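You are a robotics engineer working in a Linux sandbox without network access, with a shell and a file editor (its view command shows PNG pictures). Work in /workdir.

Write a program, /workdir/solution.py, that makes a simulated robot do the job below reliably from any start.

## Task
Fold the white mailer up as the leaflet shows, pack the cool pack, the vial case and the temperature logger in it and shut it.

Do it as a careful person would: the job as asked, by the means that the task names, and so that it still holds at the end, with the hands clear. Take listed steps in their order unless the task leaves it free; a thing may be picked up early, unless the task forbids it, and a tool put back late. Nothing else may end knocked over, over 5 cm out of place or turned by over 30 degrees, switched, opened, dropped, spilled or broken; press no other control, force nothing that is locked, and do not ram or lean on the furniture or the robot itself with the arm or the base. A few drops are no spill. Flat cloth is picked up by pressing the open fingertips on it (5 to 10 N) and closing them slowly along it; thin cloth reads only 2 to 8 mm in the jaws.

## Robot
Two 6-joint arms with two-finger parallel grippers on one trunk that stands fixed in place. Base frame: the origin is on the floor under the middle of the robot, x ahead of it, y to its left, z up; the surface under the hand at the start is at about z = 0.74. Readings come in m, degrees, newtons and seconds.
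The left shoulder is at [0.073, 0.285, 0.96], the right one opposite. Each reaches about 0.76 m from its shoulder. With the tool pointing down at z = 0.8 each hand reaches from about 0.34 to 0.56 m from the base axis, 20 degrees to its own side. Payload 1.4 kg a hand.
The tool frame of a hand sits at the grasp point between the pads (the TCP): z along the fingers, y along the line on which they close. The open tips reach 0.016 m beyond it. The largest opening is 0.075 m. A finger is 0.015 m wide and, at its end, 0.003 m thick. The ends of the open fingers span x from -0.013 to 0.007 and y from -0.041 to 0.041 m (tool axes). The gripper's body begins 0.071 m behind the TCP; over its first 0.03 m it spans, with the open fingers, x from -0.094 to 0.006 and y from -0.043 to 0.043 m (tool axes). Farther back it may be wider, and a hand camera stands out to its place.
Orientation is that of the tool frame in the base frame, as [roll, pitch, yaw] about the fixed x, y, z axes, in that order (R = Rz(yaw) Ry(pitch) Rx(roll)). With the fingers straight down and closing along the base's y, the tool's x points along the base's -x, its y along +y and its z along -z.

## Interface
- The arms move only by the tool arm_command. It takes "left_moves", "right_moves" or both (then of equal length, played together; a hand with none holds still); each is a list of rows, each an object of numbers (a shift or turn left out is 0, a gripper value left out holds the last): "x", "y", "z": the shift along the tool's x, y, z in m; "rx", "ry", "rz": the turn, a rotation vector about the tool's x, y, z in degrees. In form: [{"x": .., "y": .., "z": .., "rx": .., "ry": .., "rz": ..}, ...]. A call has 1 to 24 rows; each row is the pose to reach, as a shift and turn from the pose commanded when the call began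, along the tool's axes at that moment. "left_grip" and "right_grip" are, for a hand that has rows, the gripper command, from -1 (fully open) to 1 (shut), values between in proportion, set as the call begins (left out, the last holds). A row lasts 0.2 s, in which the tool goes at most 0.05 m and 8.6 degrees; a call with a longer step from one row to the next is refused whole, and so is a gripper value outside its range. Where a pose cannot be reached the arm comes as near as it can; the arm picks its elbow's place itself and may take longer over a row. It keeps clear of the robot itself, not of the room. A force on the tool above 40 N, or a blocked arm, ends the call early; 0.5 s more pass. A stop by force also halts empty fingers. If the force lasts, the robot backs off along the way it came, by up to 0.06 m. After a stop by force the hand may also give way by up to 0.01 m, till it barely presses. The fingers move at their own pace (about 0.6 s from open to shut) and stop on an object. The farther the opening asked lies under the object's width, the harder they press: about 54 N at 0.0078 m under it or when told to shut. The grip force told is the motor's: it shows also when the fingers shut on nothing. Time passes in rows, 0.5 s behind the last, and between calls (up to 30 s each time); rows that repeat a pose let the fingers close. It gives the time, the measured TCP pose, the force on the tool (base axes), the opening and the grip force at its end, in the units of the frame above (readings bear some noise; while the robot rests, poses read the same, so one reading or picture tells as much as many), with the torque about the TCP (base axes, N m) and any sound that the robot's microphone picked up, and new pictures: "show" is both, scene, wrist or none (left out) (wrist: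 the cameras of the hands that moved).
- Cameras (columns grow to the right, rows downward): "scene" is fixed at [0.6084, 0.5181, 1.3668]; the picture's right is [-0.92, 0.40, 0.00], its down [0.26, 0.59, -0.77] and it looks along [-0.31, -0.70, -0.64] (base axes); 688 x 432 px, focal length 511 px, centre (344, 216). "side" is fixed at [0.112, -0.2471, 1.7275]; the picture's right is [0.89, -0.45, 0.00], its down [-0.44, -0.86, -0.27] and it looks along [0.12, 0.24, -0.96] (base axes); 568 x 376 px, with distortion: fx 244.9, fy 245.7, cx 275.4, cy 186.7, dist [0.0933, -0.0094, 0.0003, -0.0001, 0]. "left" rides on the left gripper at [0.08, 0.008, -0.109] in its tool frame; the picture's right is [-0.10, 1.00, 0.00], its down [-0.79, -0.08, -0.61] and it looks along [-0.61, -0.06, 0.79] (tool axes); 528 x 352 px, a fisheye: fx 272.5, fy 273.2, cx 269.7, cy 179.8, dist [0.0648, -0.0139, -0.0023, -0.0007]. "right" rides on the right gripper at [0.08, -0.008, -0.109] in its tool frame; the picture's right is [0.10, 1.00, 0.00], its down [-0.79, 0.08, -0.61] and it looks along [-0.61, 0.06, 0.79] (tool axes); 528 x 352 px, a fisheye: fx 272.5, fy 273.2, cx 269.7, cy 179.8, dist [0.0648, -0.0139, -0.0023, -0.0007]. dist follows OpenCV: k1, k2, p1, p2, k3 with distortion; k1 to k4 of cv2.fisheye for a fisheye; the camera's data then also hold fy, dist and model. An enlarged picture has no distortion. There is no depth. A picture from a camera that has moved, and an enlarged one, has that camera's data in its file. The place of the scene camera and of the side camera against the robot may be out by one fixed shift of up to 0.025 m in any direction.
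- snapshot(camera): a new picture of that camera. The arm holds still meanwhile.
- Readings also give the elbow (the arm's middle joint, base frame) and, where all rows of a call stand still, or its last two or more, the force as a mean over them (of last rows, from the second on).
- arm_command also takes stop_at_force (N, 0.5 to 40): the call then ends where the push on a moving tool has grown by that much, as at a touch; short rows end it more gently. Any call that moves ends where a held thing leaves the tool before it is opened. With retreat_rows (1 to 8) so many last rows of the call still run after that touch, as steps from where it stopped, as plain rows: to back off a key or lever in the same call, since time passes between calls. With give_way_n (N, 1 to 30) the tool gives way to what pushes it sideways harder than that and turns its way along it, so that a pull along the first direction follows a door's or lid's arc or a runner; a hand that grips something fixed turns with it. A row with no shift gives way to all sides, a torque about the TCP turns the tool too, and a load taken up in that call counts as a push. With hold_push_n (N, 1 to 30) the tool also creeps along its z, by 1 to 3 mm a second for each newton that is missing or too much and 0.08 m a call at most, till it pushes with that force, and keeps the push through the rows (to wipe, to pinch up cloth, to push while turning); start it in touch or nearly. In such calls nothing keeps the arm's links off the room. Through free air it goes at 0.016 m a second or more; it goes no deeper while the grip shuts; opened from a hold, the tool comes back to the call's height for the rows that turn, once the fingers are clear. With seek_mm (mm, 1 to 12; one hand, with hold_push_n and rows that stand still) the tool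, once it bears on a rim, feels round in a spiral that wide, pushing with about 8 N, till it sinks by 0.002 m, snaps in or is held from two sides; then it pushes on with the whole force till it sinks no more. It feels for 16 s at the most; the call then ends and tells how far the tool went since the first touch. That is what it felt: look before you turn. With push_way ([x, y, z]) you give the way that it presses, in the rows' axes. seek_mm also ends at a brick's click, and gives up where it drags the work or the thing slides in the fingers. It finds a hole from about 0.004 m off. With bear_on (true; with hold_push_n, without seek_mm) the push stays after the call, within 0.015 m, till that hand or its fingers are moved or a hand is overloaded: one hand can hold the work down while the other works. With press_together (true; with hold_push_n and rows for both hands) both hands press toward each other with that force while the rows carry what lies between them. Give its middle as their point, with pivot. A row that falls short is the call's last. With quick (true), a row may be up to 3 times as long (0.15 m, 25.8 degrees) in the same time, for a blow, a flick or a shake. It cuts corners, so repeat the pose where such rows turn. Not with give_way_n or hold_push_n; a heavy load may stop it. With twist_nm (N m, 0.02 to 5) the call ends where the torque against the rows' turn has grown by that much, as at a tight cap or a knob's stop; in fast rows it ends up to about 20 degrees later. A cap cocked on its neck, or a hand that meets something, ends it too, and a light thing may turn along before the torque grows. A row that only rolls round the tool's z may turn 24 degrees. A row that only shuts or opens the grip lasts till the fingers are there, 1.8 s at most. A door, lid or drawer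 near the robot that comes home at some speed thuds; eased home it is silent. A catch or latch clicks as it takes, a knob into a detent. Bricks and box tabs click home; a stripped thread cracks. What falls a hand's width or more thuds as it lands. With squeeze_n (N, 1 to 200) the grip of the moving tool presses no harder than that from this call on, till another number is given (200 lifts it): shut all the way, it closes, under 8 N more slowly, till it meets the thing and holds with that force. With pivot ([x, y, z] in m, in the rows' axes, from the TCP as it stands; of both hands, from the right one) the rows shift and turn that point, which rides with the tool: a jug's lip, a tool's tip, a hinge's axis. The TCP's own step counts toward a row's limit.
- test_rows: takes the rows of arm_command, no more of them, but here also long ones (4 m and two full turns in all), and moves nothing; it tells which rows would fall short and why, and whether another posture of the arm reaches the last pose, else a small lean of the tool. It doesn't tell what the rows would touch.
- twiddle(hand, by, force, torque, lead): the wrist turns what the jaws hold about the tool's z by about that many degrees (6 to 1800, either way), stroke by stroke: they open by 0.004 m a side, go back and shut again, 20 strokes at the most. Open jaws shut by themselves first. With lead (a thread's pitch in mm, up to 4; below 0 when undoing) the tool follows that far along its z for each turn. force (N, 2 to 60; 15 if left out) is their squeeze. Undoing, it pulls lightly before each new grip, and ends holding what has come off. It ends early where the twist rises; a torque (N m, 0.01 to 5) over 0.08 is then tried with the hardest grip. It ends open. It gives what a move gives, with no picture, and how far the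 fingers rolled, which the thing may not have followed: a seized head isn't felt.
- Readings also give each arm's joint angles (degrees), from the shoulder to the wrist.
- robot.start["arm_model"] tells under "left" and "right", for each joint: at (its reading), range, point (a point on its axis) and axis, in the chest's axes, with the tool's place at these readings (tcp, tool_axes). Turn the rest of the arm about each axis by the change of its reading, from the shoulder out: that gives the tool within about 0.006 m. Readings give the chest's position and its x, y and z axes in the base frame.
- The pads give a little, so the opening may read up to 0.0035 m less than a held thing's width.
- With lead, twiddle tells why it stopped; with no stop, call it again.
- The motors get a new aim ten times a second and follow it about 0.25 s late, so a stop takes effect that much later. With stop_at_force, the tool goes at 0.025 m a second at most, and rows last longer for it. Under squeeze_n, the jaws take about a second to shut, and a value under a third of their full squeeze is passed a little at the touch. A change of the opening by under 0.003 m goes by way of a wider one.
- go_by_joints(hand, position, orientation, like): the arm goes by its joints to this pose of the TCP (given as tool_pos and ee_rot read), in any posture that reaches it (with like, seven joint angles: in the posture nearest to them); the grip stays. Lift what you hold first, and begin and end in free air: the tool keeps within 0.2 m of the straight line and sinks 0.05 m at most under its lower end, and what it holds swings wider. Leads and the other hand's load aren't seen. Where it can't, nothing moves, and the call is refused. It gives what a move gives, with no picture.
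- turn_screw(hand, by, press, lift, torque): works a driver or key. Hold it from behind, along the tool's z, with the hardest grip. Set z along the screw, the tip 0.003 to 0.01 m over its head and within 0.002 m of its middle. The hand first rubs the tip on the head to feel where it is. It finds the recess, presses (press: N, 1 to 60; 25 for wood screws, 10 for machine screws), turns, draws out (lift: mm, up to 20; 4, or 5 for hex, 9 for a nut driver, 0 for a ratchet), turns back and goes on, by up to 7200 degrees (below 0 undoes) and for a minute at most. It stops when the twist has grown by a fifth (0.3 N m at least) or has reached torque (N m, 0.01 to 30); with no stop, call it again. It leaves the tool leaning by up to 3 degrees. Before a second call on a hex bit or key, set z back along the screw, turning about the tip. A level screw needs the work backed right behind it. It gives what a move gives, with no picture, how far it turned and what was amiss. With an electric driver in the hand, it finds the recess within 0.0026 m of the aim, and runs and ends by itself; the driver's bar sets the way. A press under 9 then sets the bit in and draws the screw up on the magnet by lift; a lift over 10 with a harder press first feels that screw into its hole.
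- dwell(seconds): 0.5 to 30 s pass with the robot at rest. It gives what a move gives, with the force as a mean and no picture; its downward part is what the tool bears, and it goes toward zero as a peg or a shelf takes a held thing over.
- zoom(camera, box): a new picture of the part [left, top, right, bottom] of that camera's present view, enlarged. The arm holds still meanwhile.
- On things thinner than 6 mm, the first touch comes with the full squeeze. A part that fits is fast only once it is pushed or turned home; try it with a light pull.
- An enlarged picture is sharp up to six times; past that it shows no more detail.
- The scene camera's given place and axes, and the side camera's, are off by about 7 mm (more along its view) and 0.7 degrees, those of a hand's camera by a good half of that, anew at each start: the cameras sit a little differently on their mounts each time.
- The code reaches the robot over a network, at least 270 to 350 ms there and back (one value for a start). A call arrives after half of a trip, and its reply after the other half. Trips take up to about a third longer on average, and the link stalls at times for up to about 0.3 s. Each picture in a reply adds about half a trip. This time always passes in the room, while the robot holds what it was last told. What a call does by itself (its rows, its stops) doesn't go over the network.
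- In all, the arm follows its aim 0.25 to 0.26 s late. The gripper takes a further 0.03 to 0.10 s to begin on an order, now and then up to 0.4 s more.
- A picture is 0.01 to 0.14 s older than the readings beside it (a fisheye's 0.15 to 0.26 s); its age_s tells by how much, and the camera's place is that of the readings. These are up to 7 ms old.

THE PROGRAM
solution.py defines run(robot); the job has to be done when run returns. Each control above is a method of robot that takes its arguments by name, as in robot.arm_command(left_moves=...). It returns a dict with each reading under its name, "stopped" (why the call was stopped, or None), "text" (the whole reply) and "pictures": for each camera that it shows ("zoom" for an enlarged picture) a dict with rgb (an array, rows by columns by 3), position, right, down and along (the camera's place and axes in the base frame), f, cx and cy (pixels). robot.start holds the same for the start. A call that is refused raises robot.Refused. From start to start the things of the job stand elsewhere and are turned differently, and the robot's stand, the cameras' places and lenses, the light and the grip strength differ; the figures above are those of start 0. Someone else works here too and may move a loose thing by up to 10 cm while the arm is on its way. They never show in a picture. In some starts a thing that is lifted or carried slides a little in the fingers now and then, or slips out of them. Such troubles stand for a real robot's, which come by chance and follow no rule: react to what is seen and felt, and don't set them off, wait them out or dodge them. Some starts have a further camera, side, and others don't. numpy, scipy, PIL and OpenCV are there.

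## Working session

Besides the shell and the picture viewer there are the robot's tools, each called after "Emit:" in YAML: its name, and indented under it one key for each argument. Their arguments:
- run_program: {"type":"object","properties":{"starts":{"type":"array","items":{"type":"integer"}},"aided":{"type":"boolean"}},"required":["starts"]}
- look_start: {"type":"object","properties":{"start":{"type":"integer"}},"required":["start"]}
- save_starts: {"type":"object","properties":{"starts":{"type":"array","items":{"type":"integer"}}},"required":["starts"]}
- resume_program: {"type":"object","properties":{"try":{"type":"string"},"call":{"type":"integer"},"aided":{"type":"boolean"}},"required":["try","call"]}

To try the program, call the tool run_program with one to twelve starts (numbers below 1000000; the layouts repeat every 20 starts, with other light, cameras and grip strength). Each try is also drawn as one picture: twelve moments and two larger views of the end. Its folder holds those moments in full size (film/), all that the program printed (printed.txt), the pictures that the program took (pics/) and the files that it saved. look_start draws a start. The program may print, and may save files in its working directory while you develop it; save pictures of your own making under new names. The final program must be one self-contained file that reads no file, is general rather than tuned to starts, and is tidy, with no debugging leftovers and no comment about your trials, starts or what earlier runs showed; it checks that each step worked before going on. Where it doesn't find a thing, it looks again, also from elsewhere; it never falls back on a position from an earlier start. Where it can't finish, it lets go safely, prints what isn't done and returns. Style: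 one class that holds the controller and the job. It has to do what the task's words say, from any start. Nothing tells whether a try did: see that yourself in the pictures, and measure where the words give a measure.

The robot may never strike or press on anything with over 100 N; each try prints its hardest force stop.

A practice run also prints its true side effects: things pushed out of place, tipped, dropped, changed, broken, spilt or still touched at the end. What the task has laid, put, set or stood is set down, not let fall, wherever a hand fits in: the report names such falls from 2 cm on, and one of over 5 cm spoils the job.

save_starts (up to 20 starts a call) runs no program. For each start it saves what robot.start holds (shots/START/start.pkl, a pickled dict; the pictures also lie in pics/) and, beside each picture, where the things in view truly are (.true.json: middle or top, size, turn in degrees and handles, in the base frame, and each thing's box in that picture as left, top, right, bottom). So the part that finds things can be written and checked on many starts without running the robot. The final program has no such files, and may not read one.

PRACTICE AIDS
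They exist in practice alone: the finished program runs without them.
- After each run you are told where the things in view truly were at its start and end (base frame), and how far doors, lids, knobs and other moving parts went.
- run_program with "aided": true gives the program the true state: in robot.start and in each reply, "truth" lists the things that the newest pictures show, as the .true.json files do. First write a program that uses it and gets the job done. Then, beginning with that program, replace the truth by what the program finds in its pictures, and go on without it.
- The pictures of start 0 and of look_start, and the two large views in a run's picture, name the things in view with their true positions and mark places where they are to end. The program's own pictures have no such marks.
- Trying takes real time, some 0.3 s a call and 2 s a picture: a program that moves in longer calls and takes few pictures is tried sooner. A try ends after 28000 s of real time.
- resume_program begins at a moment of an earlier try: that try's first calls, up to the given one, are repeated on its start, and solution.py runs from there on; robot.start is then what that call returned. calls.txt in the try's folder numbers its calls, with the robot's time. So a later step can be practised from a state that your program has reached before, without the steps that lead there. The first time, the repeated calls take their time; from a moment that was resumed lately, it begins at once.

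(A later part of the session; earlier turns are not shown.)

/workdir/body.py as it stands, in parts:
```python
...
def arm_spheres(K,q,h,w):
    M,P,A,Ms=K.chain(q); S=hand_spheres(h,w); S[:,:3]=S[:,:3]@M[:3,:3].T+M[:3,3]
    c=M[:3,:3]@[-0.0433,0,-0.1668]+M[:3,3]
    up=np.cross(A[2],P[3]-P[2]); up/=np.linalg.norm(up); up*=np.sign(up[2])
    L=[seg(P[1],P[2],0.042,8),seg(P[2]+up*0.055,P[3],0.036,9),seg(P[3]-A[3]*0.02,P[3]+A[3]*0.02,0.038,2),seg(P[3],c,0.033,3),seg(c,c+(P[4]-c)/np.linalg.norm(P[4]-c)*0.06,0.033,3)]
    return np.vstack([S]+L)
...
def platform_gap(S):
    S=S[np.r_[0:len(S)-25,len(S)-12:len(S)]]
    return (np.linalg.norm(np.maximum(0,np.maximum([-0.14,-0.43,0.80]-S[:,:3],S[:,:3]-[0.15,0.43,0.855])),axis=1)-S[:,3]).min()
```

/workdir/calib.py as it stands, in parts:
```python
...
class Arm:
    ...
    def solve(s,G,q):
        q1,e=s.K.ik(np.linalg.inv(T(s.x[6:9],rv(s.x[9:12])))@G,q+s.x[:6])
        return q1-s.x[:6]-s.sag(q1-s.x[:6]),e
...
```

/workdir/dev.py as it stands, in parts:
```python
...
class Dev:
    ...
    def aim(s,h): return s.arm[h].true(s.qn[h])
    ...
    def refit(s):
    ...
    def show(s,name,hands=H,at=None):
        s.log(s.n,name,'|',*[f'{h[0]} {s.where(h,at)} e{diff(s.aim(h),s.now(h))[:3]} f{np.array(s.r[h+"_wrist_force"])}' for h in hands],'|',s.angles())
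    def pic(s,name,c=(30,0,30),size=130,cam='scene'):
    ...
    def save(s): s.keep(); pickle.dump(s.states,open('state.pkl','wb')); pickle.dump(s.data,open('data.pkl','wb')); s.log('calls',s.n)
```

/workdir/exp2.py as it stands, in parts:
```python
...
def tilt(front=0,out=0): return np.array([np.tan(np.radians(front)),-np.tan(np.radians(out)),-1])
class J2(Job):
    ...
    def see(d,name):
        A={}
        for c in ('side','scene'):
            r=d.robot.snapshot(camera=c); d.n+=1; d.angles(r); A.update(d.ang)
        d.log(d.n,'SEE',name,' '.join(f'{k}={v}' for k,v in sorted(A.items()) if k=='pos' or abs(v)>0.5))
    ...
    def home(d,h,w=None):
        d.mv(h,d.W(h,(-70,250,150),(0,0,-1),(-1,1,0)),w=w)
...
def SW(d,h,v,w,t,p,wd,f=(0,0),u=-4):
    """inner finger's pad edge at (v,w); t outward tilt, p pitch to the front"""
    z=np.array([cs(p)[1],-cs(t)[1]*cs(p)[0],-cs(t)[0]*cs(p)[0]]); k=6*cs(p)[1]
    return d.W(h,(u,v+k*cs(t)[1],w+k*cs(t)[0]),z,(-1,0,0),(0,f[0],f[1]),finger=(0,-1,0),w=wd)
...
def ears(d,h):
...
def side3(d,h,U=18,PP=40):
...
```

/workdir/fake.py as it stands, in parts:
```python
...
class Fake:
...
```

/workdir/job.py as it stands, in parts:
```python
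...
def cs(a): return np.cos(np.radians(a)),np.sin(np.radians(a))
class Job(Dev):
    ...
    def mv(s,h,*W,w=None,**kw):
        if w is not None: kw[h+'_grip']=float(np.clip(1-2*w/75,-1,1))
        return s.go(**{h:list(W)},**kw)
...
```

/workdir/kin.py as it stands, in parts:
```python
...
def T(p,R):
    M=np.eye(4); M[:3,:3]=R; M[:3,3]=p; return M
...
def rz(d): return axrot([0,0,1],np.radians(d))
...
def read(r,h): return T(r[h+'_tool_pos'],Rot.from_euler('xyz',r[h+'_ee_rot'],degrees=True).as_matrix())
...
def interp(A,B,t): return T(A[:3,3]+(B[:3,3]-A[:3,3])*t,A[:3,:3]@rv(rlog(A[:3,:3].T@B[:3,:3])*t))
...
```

```bash
cd /workdir
cat > exp3.py <<'E'
from exp2 import *
def wallhold(d,g,f=15):
    W=lambda w,wd,ff=0: SW(d,g,90.1-wd/2,w,0,40,wd,(0,-ff),u=-10)
    d.mv(g,W(110,40),w=40); d.mv(g,W(35,40),hold=1); d.mv(g,W(35,9.6),w=0,squeeze_n=30,hold=4); d.mv(g,W(35,9.6,f),hold=1); d.show('wallhold',[g])
def wallfree(d,g):
    W=lambda w,wd,ff=0: SW(d,g,90.1-wd/2,w,0,40,wd,(0,-ff),u=-10)
    d.mv(g,W(35,9.6)); d.mv(g,W(35,9.6),w=40,hold=2,squeeze_n=200); d.mv(g,W(110,40)); d.home(g)
def lidframe(b):
    D=np.array([cs(b)[0],0,cs(b)[1]]); return np.array([51.5,0,1.5])+59*D,D
V=np.array([0,1.,0])
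def tuck(d,h,top=116,b=85,be=20):
    L,D=lidframe(b); K=L+99.6*D
    def W(a,v=56,r=30):
        Dt=np.array([cs(b+a)[0],0,cs(b+a)[1]]); return d.W(h,K+r*Dt+v*V+(v-56)*np.tan(np.radians(be))*Dt,-V*cs(be)[0]-Dt*cs(be)[1],-Dt)
    d.mv(h,d.W(h,(0,220,200),tilt(0,35),(0,1,0)),W(0,150),w=75); d.mv(h,W(0),hold=1); d.show('straddle',[h])
    d.mv(h,W(0),w=0,hold=4,squeeze_n=30); d.show('clamp',[h])
    for A in ((15,30,45,60),(75,90,105,top)): d.mv(h,*[W(a) for a in A],hold=1); d.show('roll%d'%A[-1],[h])
    d.mv(h,*[W(a) for a in (100,85,70,62)]); d.mv(h,W(62),w=40,hold=2,squeeze_n=200); d.mv(h,W(62,150)); d.show('out',[h]); d.mv(h,W(30,150),W(0,150))
def wing(d,h,b=86,out=78,s=52,end=19):
    L,D=lidframe(b); N=np.array([-D[2],0,D[0]]); z=-V*cs(out)[1]-D*cs(out)[0]
    def W(n,v,wd,f=(0,0)): return d.W(h,L+s*D+n*N+(82.3+v)*V,z,-D,f[0]*N+f[1]*V,finger=N,w=wd)
    d.mv(h,W(-25,100,50),w=50); d.mv(h,W(-25,36,50)); d.show('behind',[h])
    for A in ((10,35),(60,85),(105,120)):
        d.mv(h,*[W(38*cs(a)[1]-2*cs(a)[0],38*cs(a)[0]+2*cs(a)[1],50,(2.2*cs(a)[0],-2.2*cs(a)[1])) for a in A],step=0.02,hold=1); d.show('a%d'%A[-1],[h])
    d.mv(h,W(34,-28,37,(0,-2)),W(end-1.5,-40,end),w=end,step=0.008,hold=3); d.show('pinch',[h])
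    d.mv(h,W(end-1.5,-40,end),w=50,hold=2); d.mv(h,W(45,10,50),W(45,100,50)); d.show('out',[h])
    d.mv(h,d.W(h,(0,220,170),tilt(0,35),(0,1,0))); d.home(h)
E
cat > solution.py <<'E'
import sys; sys.path.insert(0,'/workdir')
from exp3 import *
def run(robot):
    d=J2(robot,state=('043_start9',245))
    d.model=dict(F=85,B=85,Rfe=90,Rbe=90,Lfe=90,Lbe=90,Rw=12,Lo=90,Lt=90,Li=90,Ro=90,Rt=90,Ri=90); d.watch=('F','B','lid','tuck','Lw','Rw','table','Lo','Ro','Rt','Lt')
    wallhold(d,'left'); tuck(d,'right'); d.model['tuck']=62; d.pic('tuck',(30,0,100),170)
    wing(d,'right'); wallfree(d,'left'); d.refit(); d.save(); d.model['Rw']=90
    wallhold(d,'right'); wing(d,'left'); wallfree(d,'right'); d.refit()
    d.see('lid'); d.pic('end',(30,0,100),170)
    d.save()
E
python3 fake.py
```

```text
254 roll116 | r [ 16 >> LIMIT right [  18.8   62.3  146.2 -129.2   42.4 -104.1] 1.425393817273
257 out | r [  11.4  >> LIMIT right [ 19.1  28.5 156.  -88.3  43.  -82.1] 1.7908528011441928e-
277 wallhold | r [ - >> PLATFORM -6
279 behind | l [ 84. >> LIMIT left [  -0.    77.6   43.    90.    14.2 -113.8] 2.9431114581197
285 out | l [ 36.2 1 >> LIMIT left [  -5.4   61.    67.5  100.5   17.5 -129.8] 2.5804621891375
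293 SEE lid  >> PLATFORM 10
NEAR 248 l ('Lo', -1, (-11, 3, 13)) ('Lt', -1, (-10, 0, -5))
NEAR 249 l ('Lo', -1, (-11, 3, 13)) ('Lt', -1, (-10, 0, -5))
NEAR 252 r ('tuck', -1, (-19, 0, 4))
NEAR 253 r ('tuck', -1, (-5, -3, 16))
NEAR 254 r ('Ro', -1, (-25, 0, -29)) ('Rt', -1, (-42, 0, -32)) ('F', 2, (-75, 0, -47))
NEAR 255 r ('F', 3, (-70, 0, -44)) ('Ro', -1, (-19, 0, -26)) ('Rt', -1, (-23, -12, -23))
NEAR 262 r ('Rw', -1, (5, 29, 7))
NEAR 265 r ('lid', -1, (-13, -13, 10)) ('Rw', -11, (-6, 0, -80)) ('tuck', -1, (-43, -10, -23))
NEAR 266 r ('tuck', 4, (-55, 25, -35)) ('Rw', -11, (-6, 0, -80))
NEAR 267 r ('Rw', 3, (-8, -25, 16))
NEAR 270 l ('Lo', -1, (-11, 3, 13)) ('Lt', -1, (-10, 0, -5))
NEAR 276 r ('Ro', -1, (-11, -3, 13)) ('Rt', -1, (-10, 0, -5))
NEAR 277 r ('Ro', -1, (-11, -3, 13)) ('Rt', -1, (-9, 0, -5))
NEAR 278 l ('table', -70)
NEAR 279 l ('table', -46)
NEAR 280 l ('Lw', 1, (-21, -31, -2))
NEAR 283 l ('lid', -1, (5, 13, 13)) ('Lw', -7, (-6, 17, -80)) ('tuck', -1, (-43, 9, -23))
NEAR 284 l ('tuck', 4, (-55, -25, -35)) ('Lw', -7, (-6, 17, -80))
NEAR 285 l ('Lw', 1, (-27, 25, -11))
NEAR 288 r ('Ro', -1, (-11, -3, 13)) ('Rt', -1, (-9, 0, -5))
calls 294
```

```bash
cd /workdir; python3 - <<'E'
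s=open('exp3.py').read()
s=s.replace("be=20","be=7").replace("def wing(d,h,b=86,out=78,s=52,end=19):","def wing(d,h,b=86,out=86,s=48,end=27,fw=12):").replace("z=-V*cs(out)[1]-D*cs(out)[0]\n","z=-V*cs(out)[1]-D*cs(out)[0]-N*cs(fw)[1]\n")
s=s.replace("W(34,-28,37,(0,-2)),W(end-1.5,-40,end)","W(31,-28,42,(0,-2)),W(15,-38,end)").replace("d.mv(h,W(end-1.5,-40,end),w=50,hold=2)","d.mv(h,W(15,-38,end),w=55,hold=2)")
s=s.replace("d.mv(h,W(-25,100,50),w=50)","d.mv(h,d.W(h,(20,200,170),(0.2,-1,-0.8),(0,1,-1)),W(-25,100,50),w=50)").replace("d.mv(h,d.W(h,(0,220,170),tilt(0,35),(0,1,0))); d.home(h)","d.mv(h,d.W(h,(20,200,170),(0.2,-1,-0.8),(0,1,-1))); d.home(h)")
s=s.replace("d.W(h,(0,220,200),tilt(0,35),(0,1,0))","d.W(h,(20,200,170),(0.2,-1,-0.8),(0,1,-1))")
open('exp3.py','w').write(s)
E
python3 fake.py | grep -v "'Lo', -1, (-11\|'Ro', -1, (-11"
```

```text
254 roll116 | r [ 30 >> LIMIT right [  12.3   55.8  143.4 -115.8   23.3 -106.9] 8.995775101579
257 out | r [  30.5  >> LIMIT right [ 12.4  34.6 149.5 -91.   23.6 -79.9] 6.813904922082446e-0
277 wallhold | r [ - >> PLATFORM -6
293 SEE lid  >> PLATFORM 10
NEAR 252 r ('tuck', -1, (-19, 0, 4))
NEAR 253 r ('tuck', -1, (-5, -3, 16))
NEAR 260 r ('table', 4)
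NEAR 261 r ('table', 4)
NEAR 262 r ('table', 5) ('Rw', 0, (-19, 25, 4))
NEAR 265 r ('lid', -1, (5, -14, 7)) ('Rw', -1, (5, -13, -47))
NEAR 266 r ('Rw', -1, (-6, -17, -80))
NEAR 278 l ('table', 4)
NEAR 279 l ('table', 4)
NEAR 280 l ('Lw', -1, (-21, -30, 1)) ('table', 5)
NEAR 281 l ('Lw', 0, (-26, 25, -20))
NEAR 282 l ('Lw', -1, (-4, 25, -32))
NEAR 283 l ('lid', -1, (5, 14, 7)) ('Lw', -1, (5, 13, -17))
NEAR 284 l ('Lw', -1, (-6, 17, -80))
NEAR 285 l ('Lw', -1, (-27, 27, -5))
calls 294
```

```bash
cd /workdir; cat > q4.py <<'E'
import os; os.chdir('/tmp/fk')
import sys; sys.path.insert(0,'/workdir')
from exp3 import *
from fake import Fake
d=J2(Fake(),state=('043_start9',245))
def run(h,Ws):
    q=d.qn[h]; G0=d.aim(h); Q=[]
    for G,f in Ws:
        for t in np.linspace(0,1,6)[1:]: q,e=d.arm[h].solve(interp(G0,G,t),q)
        G0=G; Q.append(np.r_[np.degrees(q),e*1000])
    return np.array(Q)
if __name__=='__main__':
  for x0,yaw in ((0.38,0),(0.38,-5),(0.38,5)):
    d.F=T([x0,0,0.74],rz(yaw))
    for be0,be1,ph in ((10,10,0),(10,0,0),(15,0,8),(15,0,15)):
        b=85; h='right'; L,D=lidframe(b); K=L+99.6*D
        def W(a,v=56,r=30):
            be=np.interp(a,[0,110],[be0,be1]); Dt=np.array([cs(b+a)[0],0,cs(b+a)[1]]); return d.W(h,K+r*Dt+v*V,-V*cs(be)[0]-Dt*cs(be)[1]-UP*cs(ph)[1]*cs(a)[1],-Dt)
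        Q=run(h,[d.W(h,(20,200,170),(0.2,-1,-0.8),(0,1,-1))]+[W(a) for a in (0,30,60,80,100,115)])
        print(x0,yaw,be0,be1,ph,'J4',Q[1:,3].round(),'J5',Q[1:,4].round(),'J6',Q[1:,5].round(),Q[:,6].max().round())
E
python3 q4.py
```

```text
0.38 0 10 10 0 J4 [   0.  -29.  -62.  -86. -107. -118.] J5 [10. 15. 19. 21. 21. 21.] J6 [ -43.  -56.  -71.  -82.  -94. -103.] 0.0
0.38 0 10 0 0 J4 [   0.  -38.  -71.  -89.  -99. -101.] J5 [10. 12. 12. 11.  9.  8.] J6 [ -43.  -51.  -66.  -79.  -95. -111.] 0.0
0.38 0 15 0 8 J4 [ 16. -14. -37. -47. -50. -50.] J5 [14. 19. 18. 15. 12. 10.] J6 [ -53.  -65.  -86. -104. -127. -145.] 0.0
0.38 0 15 0 15 J4 [ 16.  -5. -18. -23. -23. -23.] J5 [14. 21. 22. 20. 16. 14.] J6 [ -53.  -70.  -97. -118. -143. -161.] 0.0
0.38 -5 10 10 0 J4 [ -17.  -40.  -69.  -91. -110. -120.] J5 [14. 20. 25. 27. 28. 27.] J6 [ -31.  -49.  -67.  -81.  -95. -105.] 0.0
0.38 -5 10 0 0 J4 [ -17.  -48.  -77.  -94. -103. -105.] J5 [14. 17. 18. 17. 15. 14.] J6 [ -31.  -44.  -63.  -78.  -96. -111.] 0.0
0.38 -5 15 0 8 J4 [  1. -25. -47. -59. -66. -68.] J5 [17. 23. 24. 21. 17. 15.] J6 [ -41.  -57.  -79.  -97. -118. -134.] 0.0
0.38 -5 15 0 15 J4 [  1. -15. -29. -36. -39. -42.] J5 [17. 26. 27. 25. 21. 18.] J6 [ -41.  -61.  -88. -109. -131. -148.] 0.0
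0.38 5 10 10 0 J4 [  25.  -14.  -53.  -80. -103. -117.] J5 [ 8. 11. 13. 14. 15. 14.] J6 [ -61.  -67.  -76.  -84.  -93. -100.] 0.0
0.38 5 10 0 0 J4 [ 25. -21. -62. -84. -96. -98.] J5 [8. 8. 7. 5. 3. 2.] J6 [ -61.  -62.  -71.  -80.  -94. -109.] 0.0
0.38 5 15 0 8 J4 [ 36.   1. -22. -30. -26. -19.] J5 [13. 15. 14. 11.  7.  6.] J6 [ -67.  -75.  -96. -116. -144. -166.] 0.0
0.38 5 15 0 15 J4 [36.  9. -4. -7. -2.  2.] J5 [13. 18. 18. 16. 13. 11.] J6 [ -67.  -80. -107. -130. -158. -179.] 0.0
```

```bash
cd /workdir; cat > q5.py <<'E'
from q4 import *
import look
M=dict(F=85,B=85,Rfe=90,Rbe=90,Lfe=90,Lbe=90,Rw=90,Lw=90,Lo=90,Lt=90,Li=90,Ro=90,Rt=90,Ri=90)
for x0,yaw in ((0.38,0),(0.38,-5),(0.38,5)):
    d.F=T([x0,0,0.74],rz(yaw))
    for be0,be1,ph in ((15,5,8),(20,10,12)):
        b=85; h='right'; L,D=lidframe(b); K=L+99.6*D
        def W(a,v=56,r=42):
            be=np.interp(a,[0,110],[be0,be1]); Dt=np.array([cs(b+a)[0],0,cs(b+a)[1]]); return d.W(h,K+r*Dt+v*V,-V*cs(be)[0]-Dt*cs(be)[1]-UP*cs(ph)[1]*cs(a)[1],Dt)
        Q=run(h,[d.W(h,(20,200,200),(0.3,-1,-0.8),(-1,0,0))]+[W(a) for a in (0,30,60,80,100,115)])
        print(x0,yaw,be0,be1,ph,'J4',Q[1:,3].round(),'J5',Q[1:,4].round(),'J6',Q[1:,5].round(),Q[:,6].max().round())
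    # wing pinch, straight tuck
    for out,fw,xx in ((60,10,0),(70,10,0),(70,10,1),(60,10,1)):
        L,D=lidframe(86); N=np.array([-D[2],0,D[0]]); z=-V*cs(out)[1]-D*cs(out)[0]-N*cs(fw)[1]
        W=lambda n,v,wd: d.W(h,L+50*D+n*N+(82.3+v)*V,z,D*(2*xx-1),finger=N,w=wd)
        Q=run(h,[d.W(h,(20,200,200),(0.3,-1,-0.8),(-1,0,0))]+[W(-25,100,50),W(-25,36,50),W(38,0,50),W(15,-38,27)])
        print('  wing',out,fw,xx,'J3',Q[1:,2].round(),'J4',Q[1:,3].round(),'J5',Q[1:,4].round(),'J6',Q[1:,5].round(),Q[:,6].max().round())
E
python3 q5.py
```

```text
0.38 0 15 5 8 J4 [ 12. -13. -31. -40. -48. -54.] J5 [13. 17. 17. 16. 13. 12.] J6 [118. 106.  87.  72.  58.  47.] 0.0
0.38 0 20 10 12 J4 [ 24.  -3. -21. -33. -45. -55.] J5 [18. 23. 25. 23. 20. 17.] J6 [112. 101.  82.  68.  55.  47.] 0.0
  wing 60 10 0 J3 [ 96. 101. 120. 117.] J4 [37. 20.  4. -1.] J5 [28. 30. 33. 36.] J6 [-76. -60. -49. -42.] 0.0
  wing 70 10 0 J3 [ 97. 106. 126. 123.] J4 [ 35.   8. -13. -21.] J5 [17. 20. 24. 28.] J6 [-79. -56. -44. -35.] 0.0
  wing 70 10 1 J3 [ 96. 108. 129. 127.] J4 [ 35.   4. -22. -33.] J5 [17. 19. 21. 25.] J6 [ 89. 114. 128. 139.] 0.0
  wing 60 10 1 J3 [ 98. 106. 126. 124.] J4 [ 36.  16.  -4. -12.] J5 [27. 28. 30. 33.] J6 [ 92. 110. 121. 131.] 0.0
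0.38 -5 15 5 8 J4 [ -7. -27. -43. -51. -58. -64.] J5 [15. 21. 22. 20. 18. 16.] J6 [132. 115.  94.  79.  64.  53.] 0.0
0.38 -5 20 10 12 J4 [  8. -14. -31. -43. -54. -64.] J5 [19. 27. 29. 28. 25. 22.] J6 [123. 109.  88.  74.  61.  52.] 0.0
  wing 60 10 0 J3 [107. 110. 127. 122.] J4 [26. 10. -5. -9.] J5 [28. 32. 36. 40.] J6 [-69. -53. -42. -35.] 0.0
  wing 70 10 0 J3 [110. 116. 134. 129.] J4 [ 20.  -5. -24. -29.] J5 [18. 23. 28. 32.] J6 [-69. -48. -36. -29.] 0.0
  wing 70 10 1 J3 [110. 119. 137. 134.] J4 [ 19. -12. -37. -45.] J5 [17. 20. 25. 29.] J6 [ 98. 124. 138. 147.] 0.0
  wing 60 10 1 J3 [110. 116. 135. 131.] J4 [ 24.   4. -16. -22.] J5 [27. 29. 33. 36.] J6 [ 99. 117. 129. 138.] 0.0
0.38 5 15 5 8 J4 [ 35.   4. -16. -25. -32. -39.] J5 [12. 14. 14. 12.  9.  7.] J6 [102.  94.  77.  63.  48.  38.] 0.0
0.38 5 20 10 12 J4 [ 41.  11. -10. -21. -33. -44.] J5 [17. 21. 21. 19. 16. 13.] J6 [99. 91. 74. 60. 48. 40.] 0.0
  wing 60 10 0 J3 [ 83.  91. 113. 110.] J4 [49. 31. 14.  7.] J5 [27. 29. 31. 33.] J6 [-83. -67. -57. -48.] 0.0
  wing 70 10 0 J3 [ 83.  95. 118. 117.] J4 [ 51.  22.   1. -10.] J5 [17. 19. 21. 24.] J6 [-89. -66. -53. -42.] 0.0
  wing 70 10 1 J3 [ 82.  96. 120. 120.] J4 [ 51.  21.  -5. -19.] J5 [18. 18. 19. 22.] J6 [ 80. 104. 117. 131.] 0.0
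  wing 60 10 1 J3 [ 85.  95. 118. 117.] J4 [48. 28.  9. -1.] J5 [27. 27. 28. 31.] J6 [ 86. 103. 112. 123.] 0.0
```

```bash
cd /workdir; cat > q5.py <<'E'
from q4 import *
import look
for x0,yaw in ((0.38,0),(0.38,-5),(0.38,5)):
    d.F=T([x0,0,0.74],rz(yaw))
    for be in (30,45,60,75):
        b=82; h='right'; L,D=lidframe(b); K=L+99.6*D
        def W(a,v=45,r=22):
            Dt=np.array([cs(b+a)[0],0,cs(b+a)[1]]); return d.W(h,K+r*Dt+v*V,-V*cs(be)[0]-Dt*cs(be)[1],V)
        Q=run(h,[d.W(h,(20,200,200),(0.3,-1,-0.8),(0,1,0))]+[W(0,45+60*cs(be)[0],22+60*cs(be)[1])]+[W(a) for a in (0,60,80,90,100)])
        print(x0,yaw,be,'J2',Q[-1,1].round(),'J3',Q[[1,-1],2].round(),'J4',Q[1:,3].round(),'J5',Q[1:,4].round(),'J6',Q[1:,5].round(),Q[:,6].max().round(),round(1000*body.platform_gap(body.arm_spheres(d.arm[h].K,np.radians(Q[-2,:6]),h,0))))
print(np.degrees(d.arm['right'].K.lim).T)
E
python3 q5.py
```

```text
0.38 0 30 J2 46.0 J3 [ 77. 151.] J4 [  62.   43.  -42.  -76.  -94. -109.] J5 [27. 28. 47. 51. 52. 53.] J6 [-74. -61. -73. -82. -87. -92.] 0.0 69
0.38 0 45 J2 46.0 J3 [ 61. 153.] J4 [  74.   59.  -32.  -71.  -92. -111.] J5 [42. 42. 69. 76. 78. 78.] J6 [-71. -63. -72. -81. -87. -93.] 0.0 56
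0.38 0 60 J2 46.0 J3 [ 33. 149.] J4 [  92.   75.  -21.  -63.  -87. -108.] J5 [ 56.  56.  90. 100. 103. 103.] J6 [-67. -62. -68. -78. -85. -93.] 0.0 53
0.38 0 75 J2 47.0 J3 [ 80. 142.] J4 [ 550. 2618. 2511. 2468. 2443. 2418.] J5 [ 70.  70. 109. 121. 125. 126.] J6 [-62. -60. -62. -74. -83. -93.] 609.0 57
0.38 -5 30 J2 46.0 J3 [ 88. 153.] J4 [  50.   32.  -46.  -79.  -96. -112.] J5 [28. 30. 53. 59. 60. 61.] J6 [-66. -53. -70. -80. -86. -93.] 0.0 58
0.38 -5 45 J2 47.0 J3 [ 72. 153.] J4 [  66.   52.  -33.  -72.  -93. -112.] J5 [42. 44. 75. 84. 86. 87.] J6 [-65. -57. -68. -79. -86. -93.] 0.0 50
0.38 -5 60 J2 46.0 J3 [ 48. 149.] J4 [  83.   69.  -21.  -62.  -86. -108.] J5 [ 57.  57.  96. 107. 110. 111.] J6 [-62. -57. -64. -76. -84. -93.] 0.0 51
0.38 -5 75 J2 47.0 J3 [ 46. 140.] J4 [ 553. 1889. 1794. 1752. 1725. 1700.] J5 [ 70.  70. 114. 128. 131. 132.] J6 [-58. -56. -57. -71. -81. -94.] 650.0 57
0.38 5 30 J2 46.0 J3 [ 64. 148.] J4 [  74.   54.  -38.  -73.  -91. -106.] J5 [26. 27. 41. 44. 45. 45.] J6 [-83. -69. -77. -84. -88. -92.] 0.0 82
0.38 5 45 J2 46.0 J3 [ 48. 151.] J4 [  84.   67.  -30.  -70.  -91. -110.] J5 [41. 42. 63. 68. 70. 70.] J6 [-77. -69. -75. -83. -87. -92.] 0.0 63
0.38 5 60 J2 46.0 J3 [ 28. 150.] J4 [476. 442. 339. 296. 273. 251.] J5 [56. 56. 84. 92. 95. 95.] J6 [-72. -68. -72. -81. -86. -93.] 151.0 56
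0.38 5 75 J2 47.0 J3 [114. 143.] J4 [ 550. 3337. 3229. 3186. 3161. 3137.] J5 [ 70.  70. 104. 115. 118. 118.] J6 [-67. -65. -67. -77. -85. -93.] 552.0 57
[[-148.  -88.    2.  -88.    2. -118.]
 [ 173.  118.  175.   88.  178.  118.]]
```

```bash
cd /workdir; ls; wc -l *.py
```

```text
__pycache__
body.py
cal9.pkl
calib.py
cam.py
dev.py
exp1.py
exp2.py
exp3.py
fake.py
gapinfo.py
geo.py
job.py
kin.py
kpfit.py
last.sh
look.py
mail.py
model.py
pics
poses.json
q1.py
q2.py
q3.py
q4.py
q5.py
rect.py
runs
shots
solution.py
start0
t1.py
t2.py
t3.py
t4.py
t5.py
t6.py
t7.py
t8.py
t9.py
top.py
v
x9.pkl
   30 body.py
   33 calib.py
   15 cam.py
  137 dev.py
   23 exp1.py
  228 exp2.py
   27 exp3.py
   33 fake.py
    8 gapinfo.py
   25 geo.py
   43 job.py
   45 kin.py
    9 kpfit.py
   35 look.py
   41 mail.py
   97 model.py
   17 q1.py
    8 q2.py
   12 q3.py
   20 q4.py
   11 q5.py
   15 rect.py
   10 solution.py
   15 t1.py
   16 t2.py
   39 t3.py
   12 t4.py
   22 t5.py
   21 t6.py
   17 t7.py
   12 t8.py
   14 t9.py
   18 top.py
 1108 total
```

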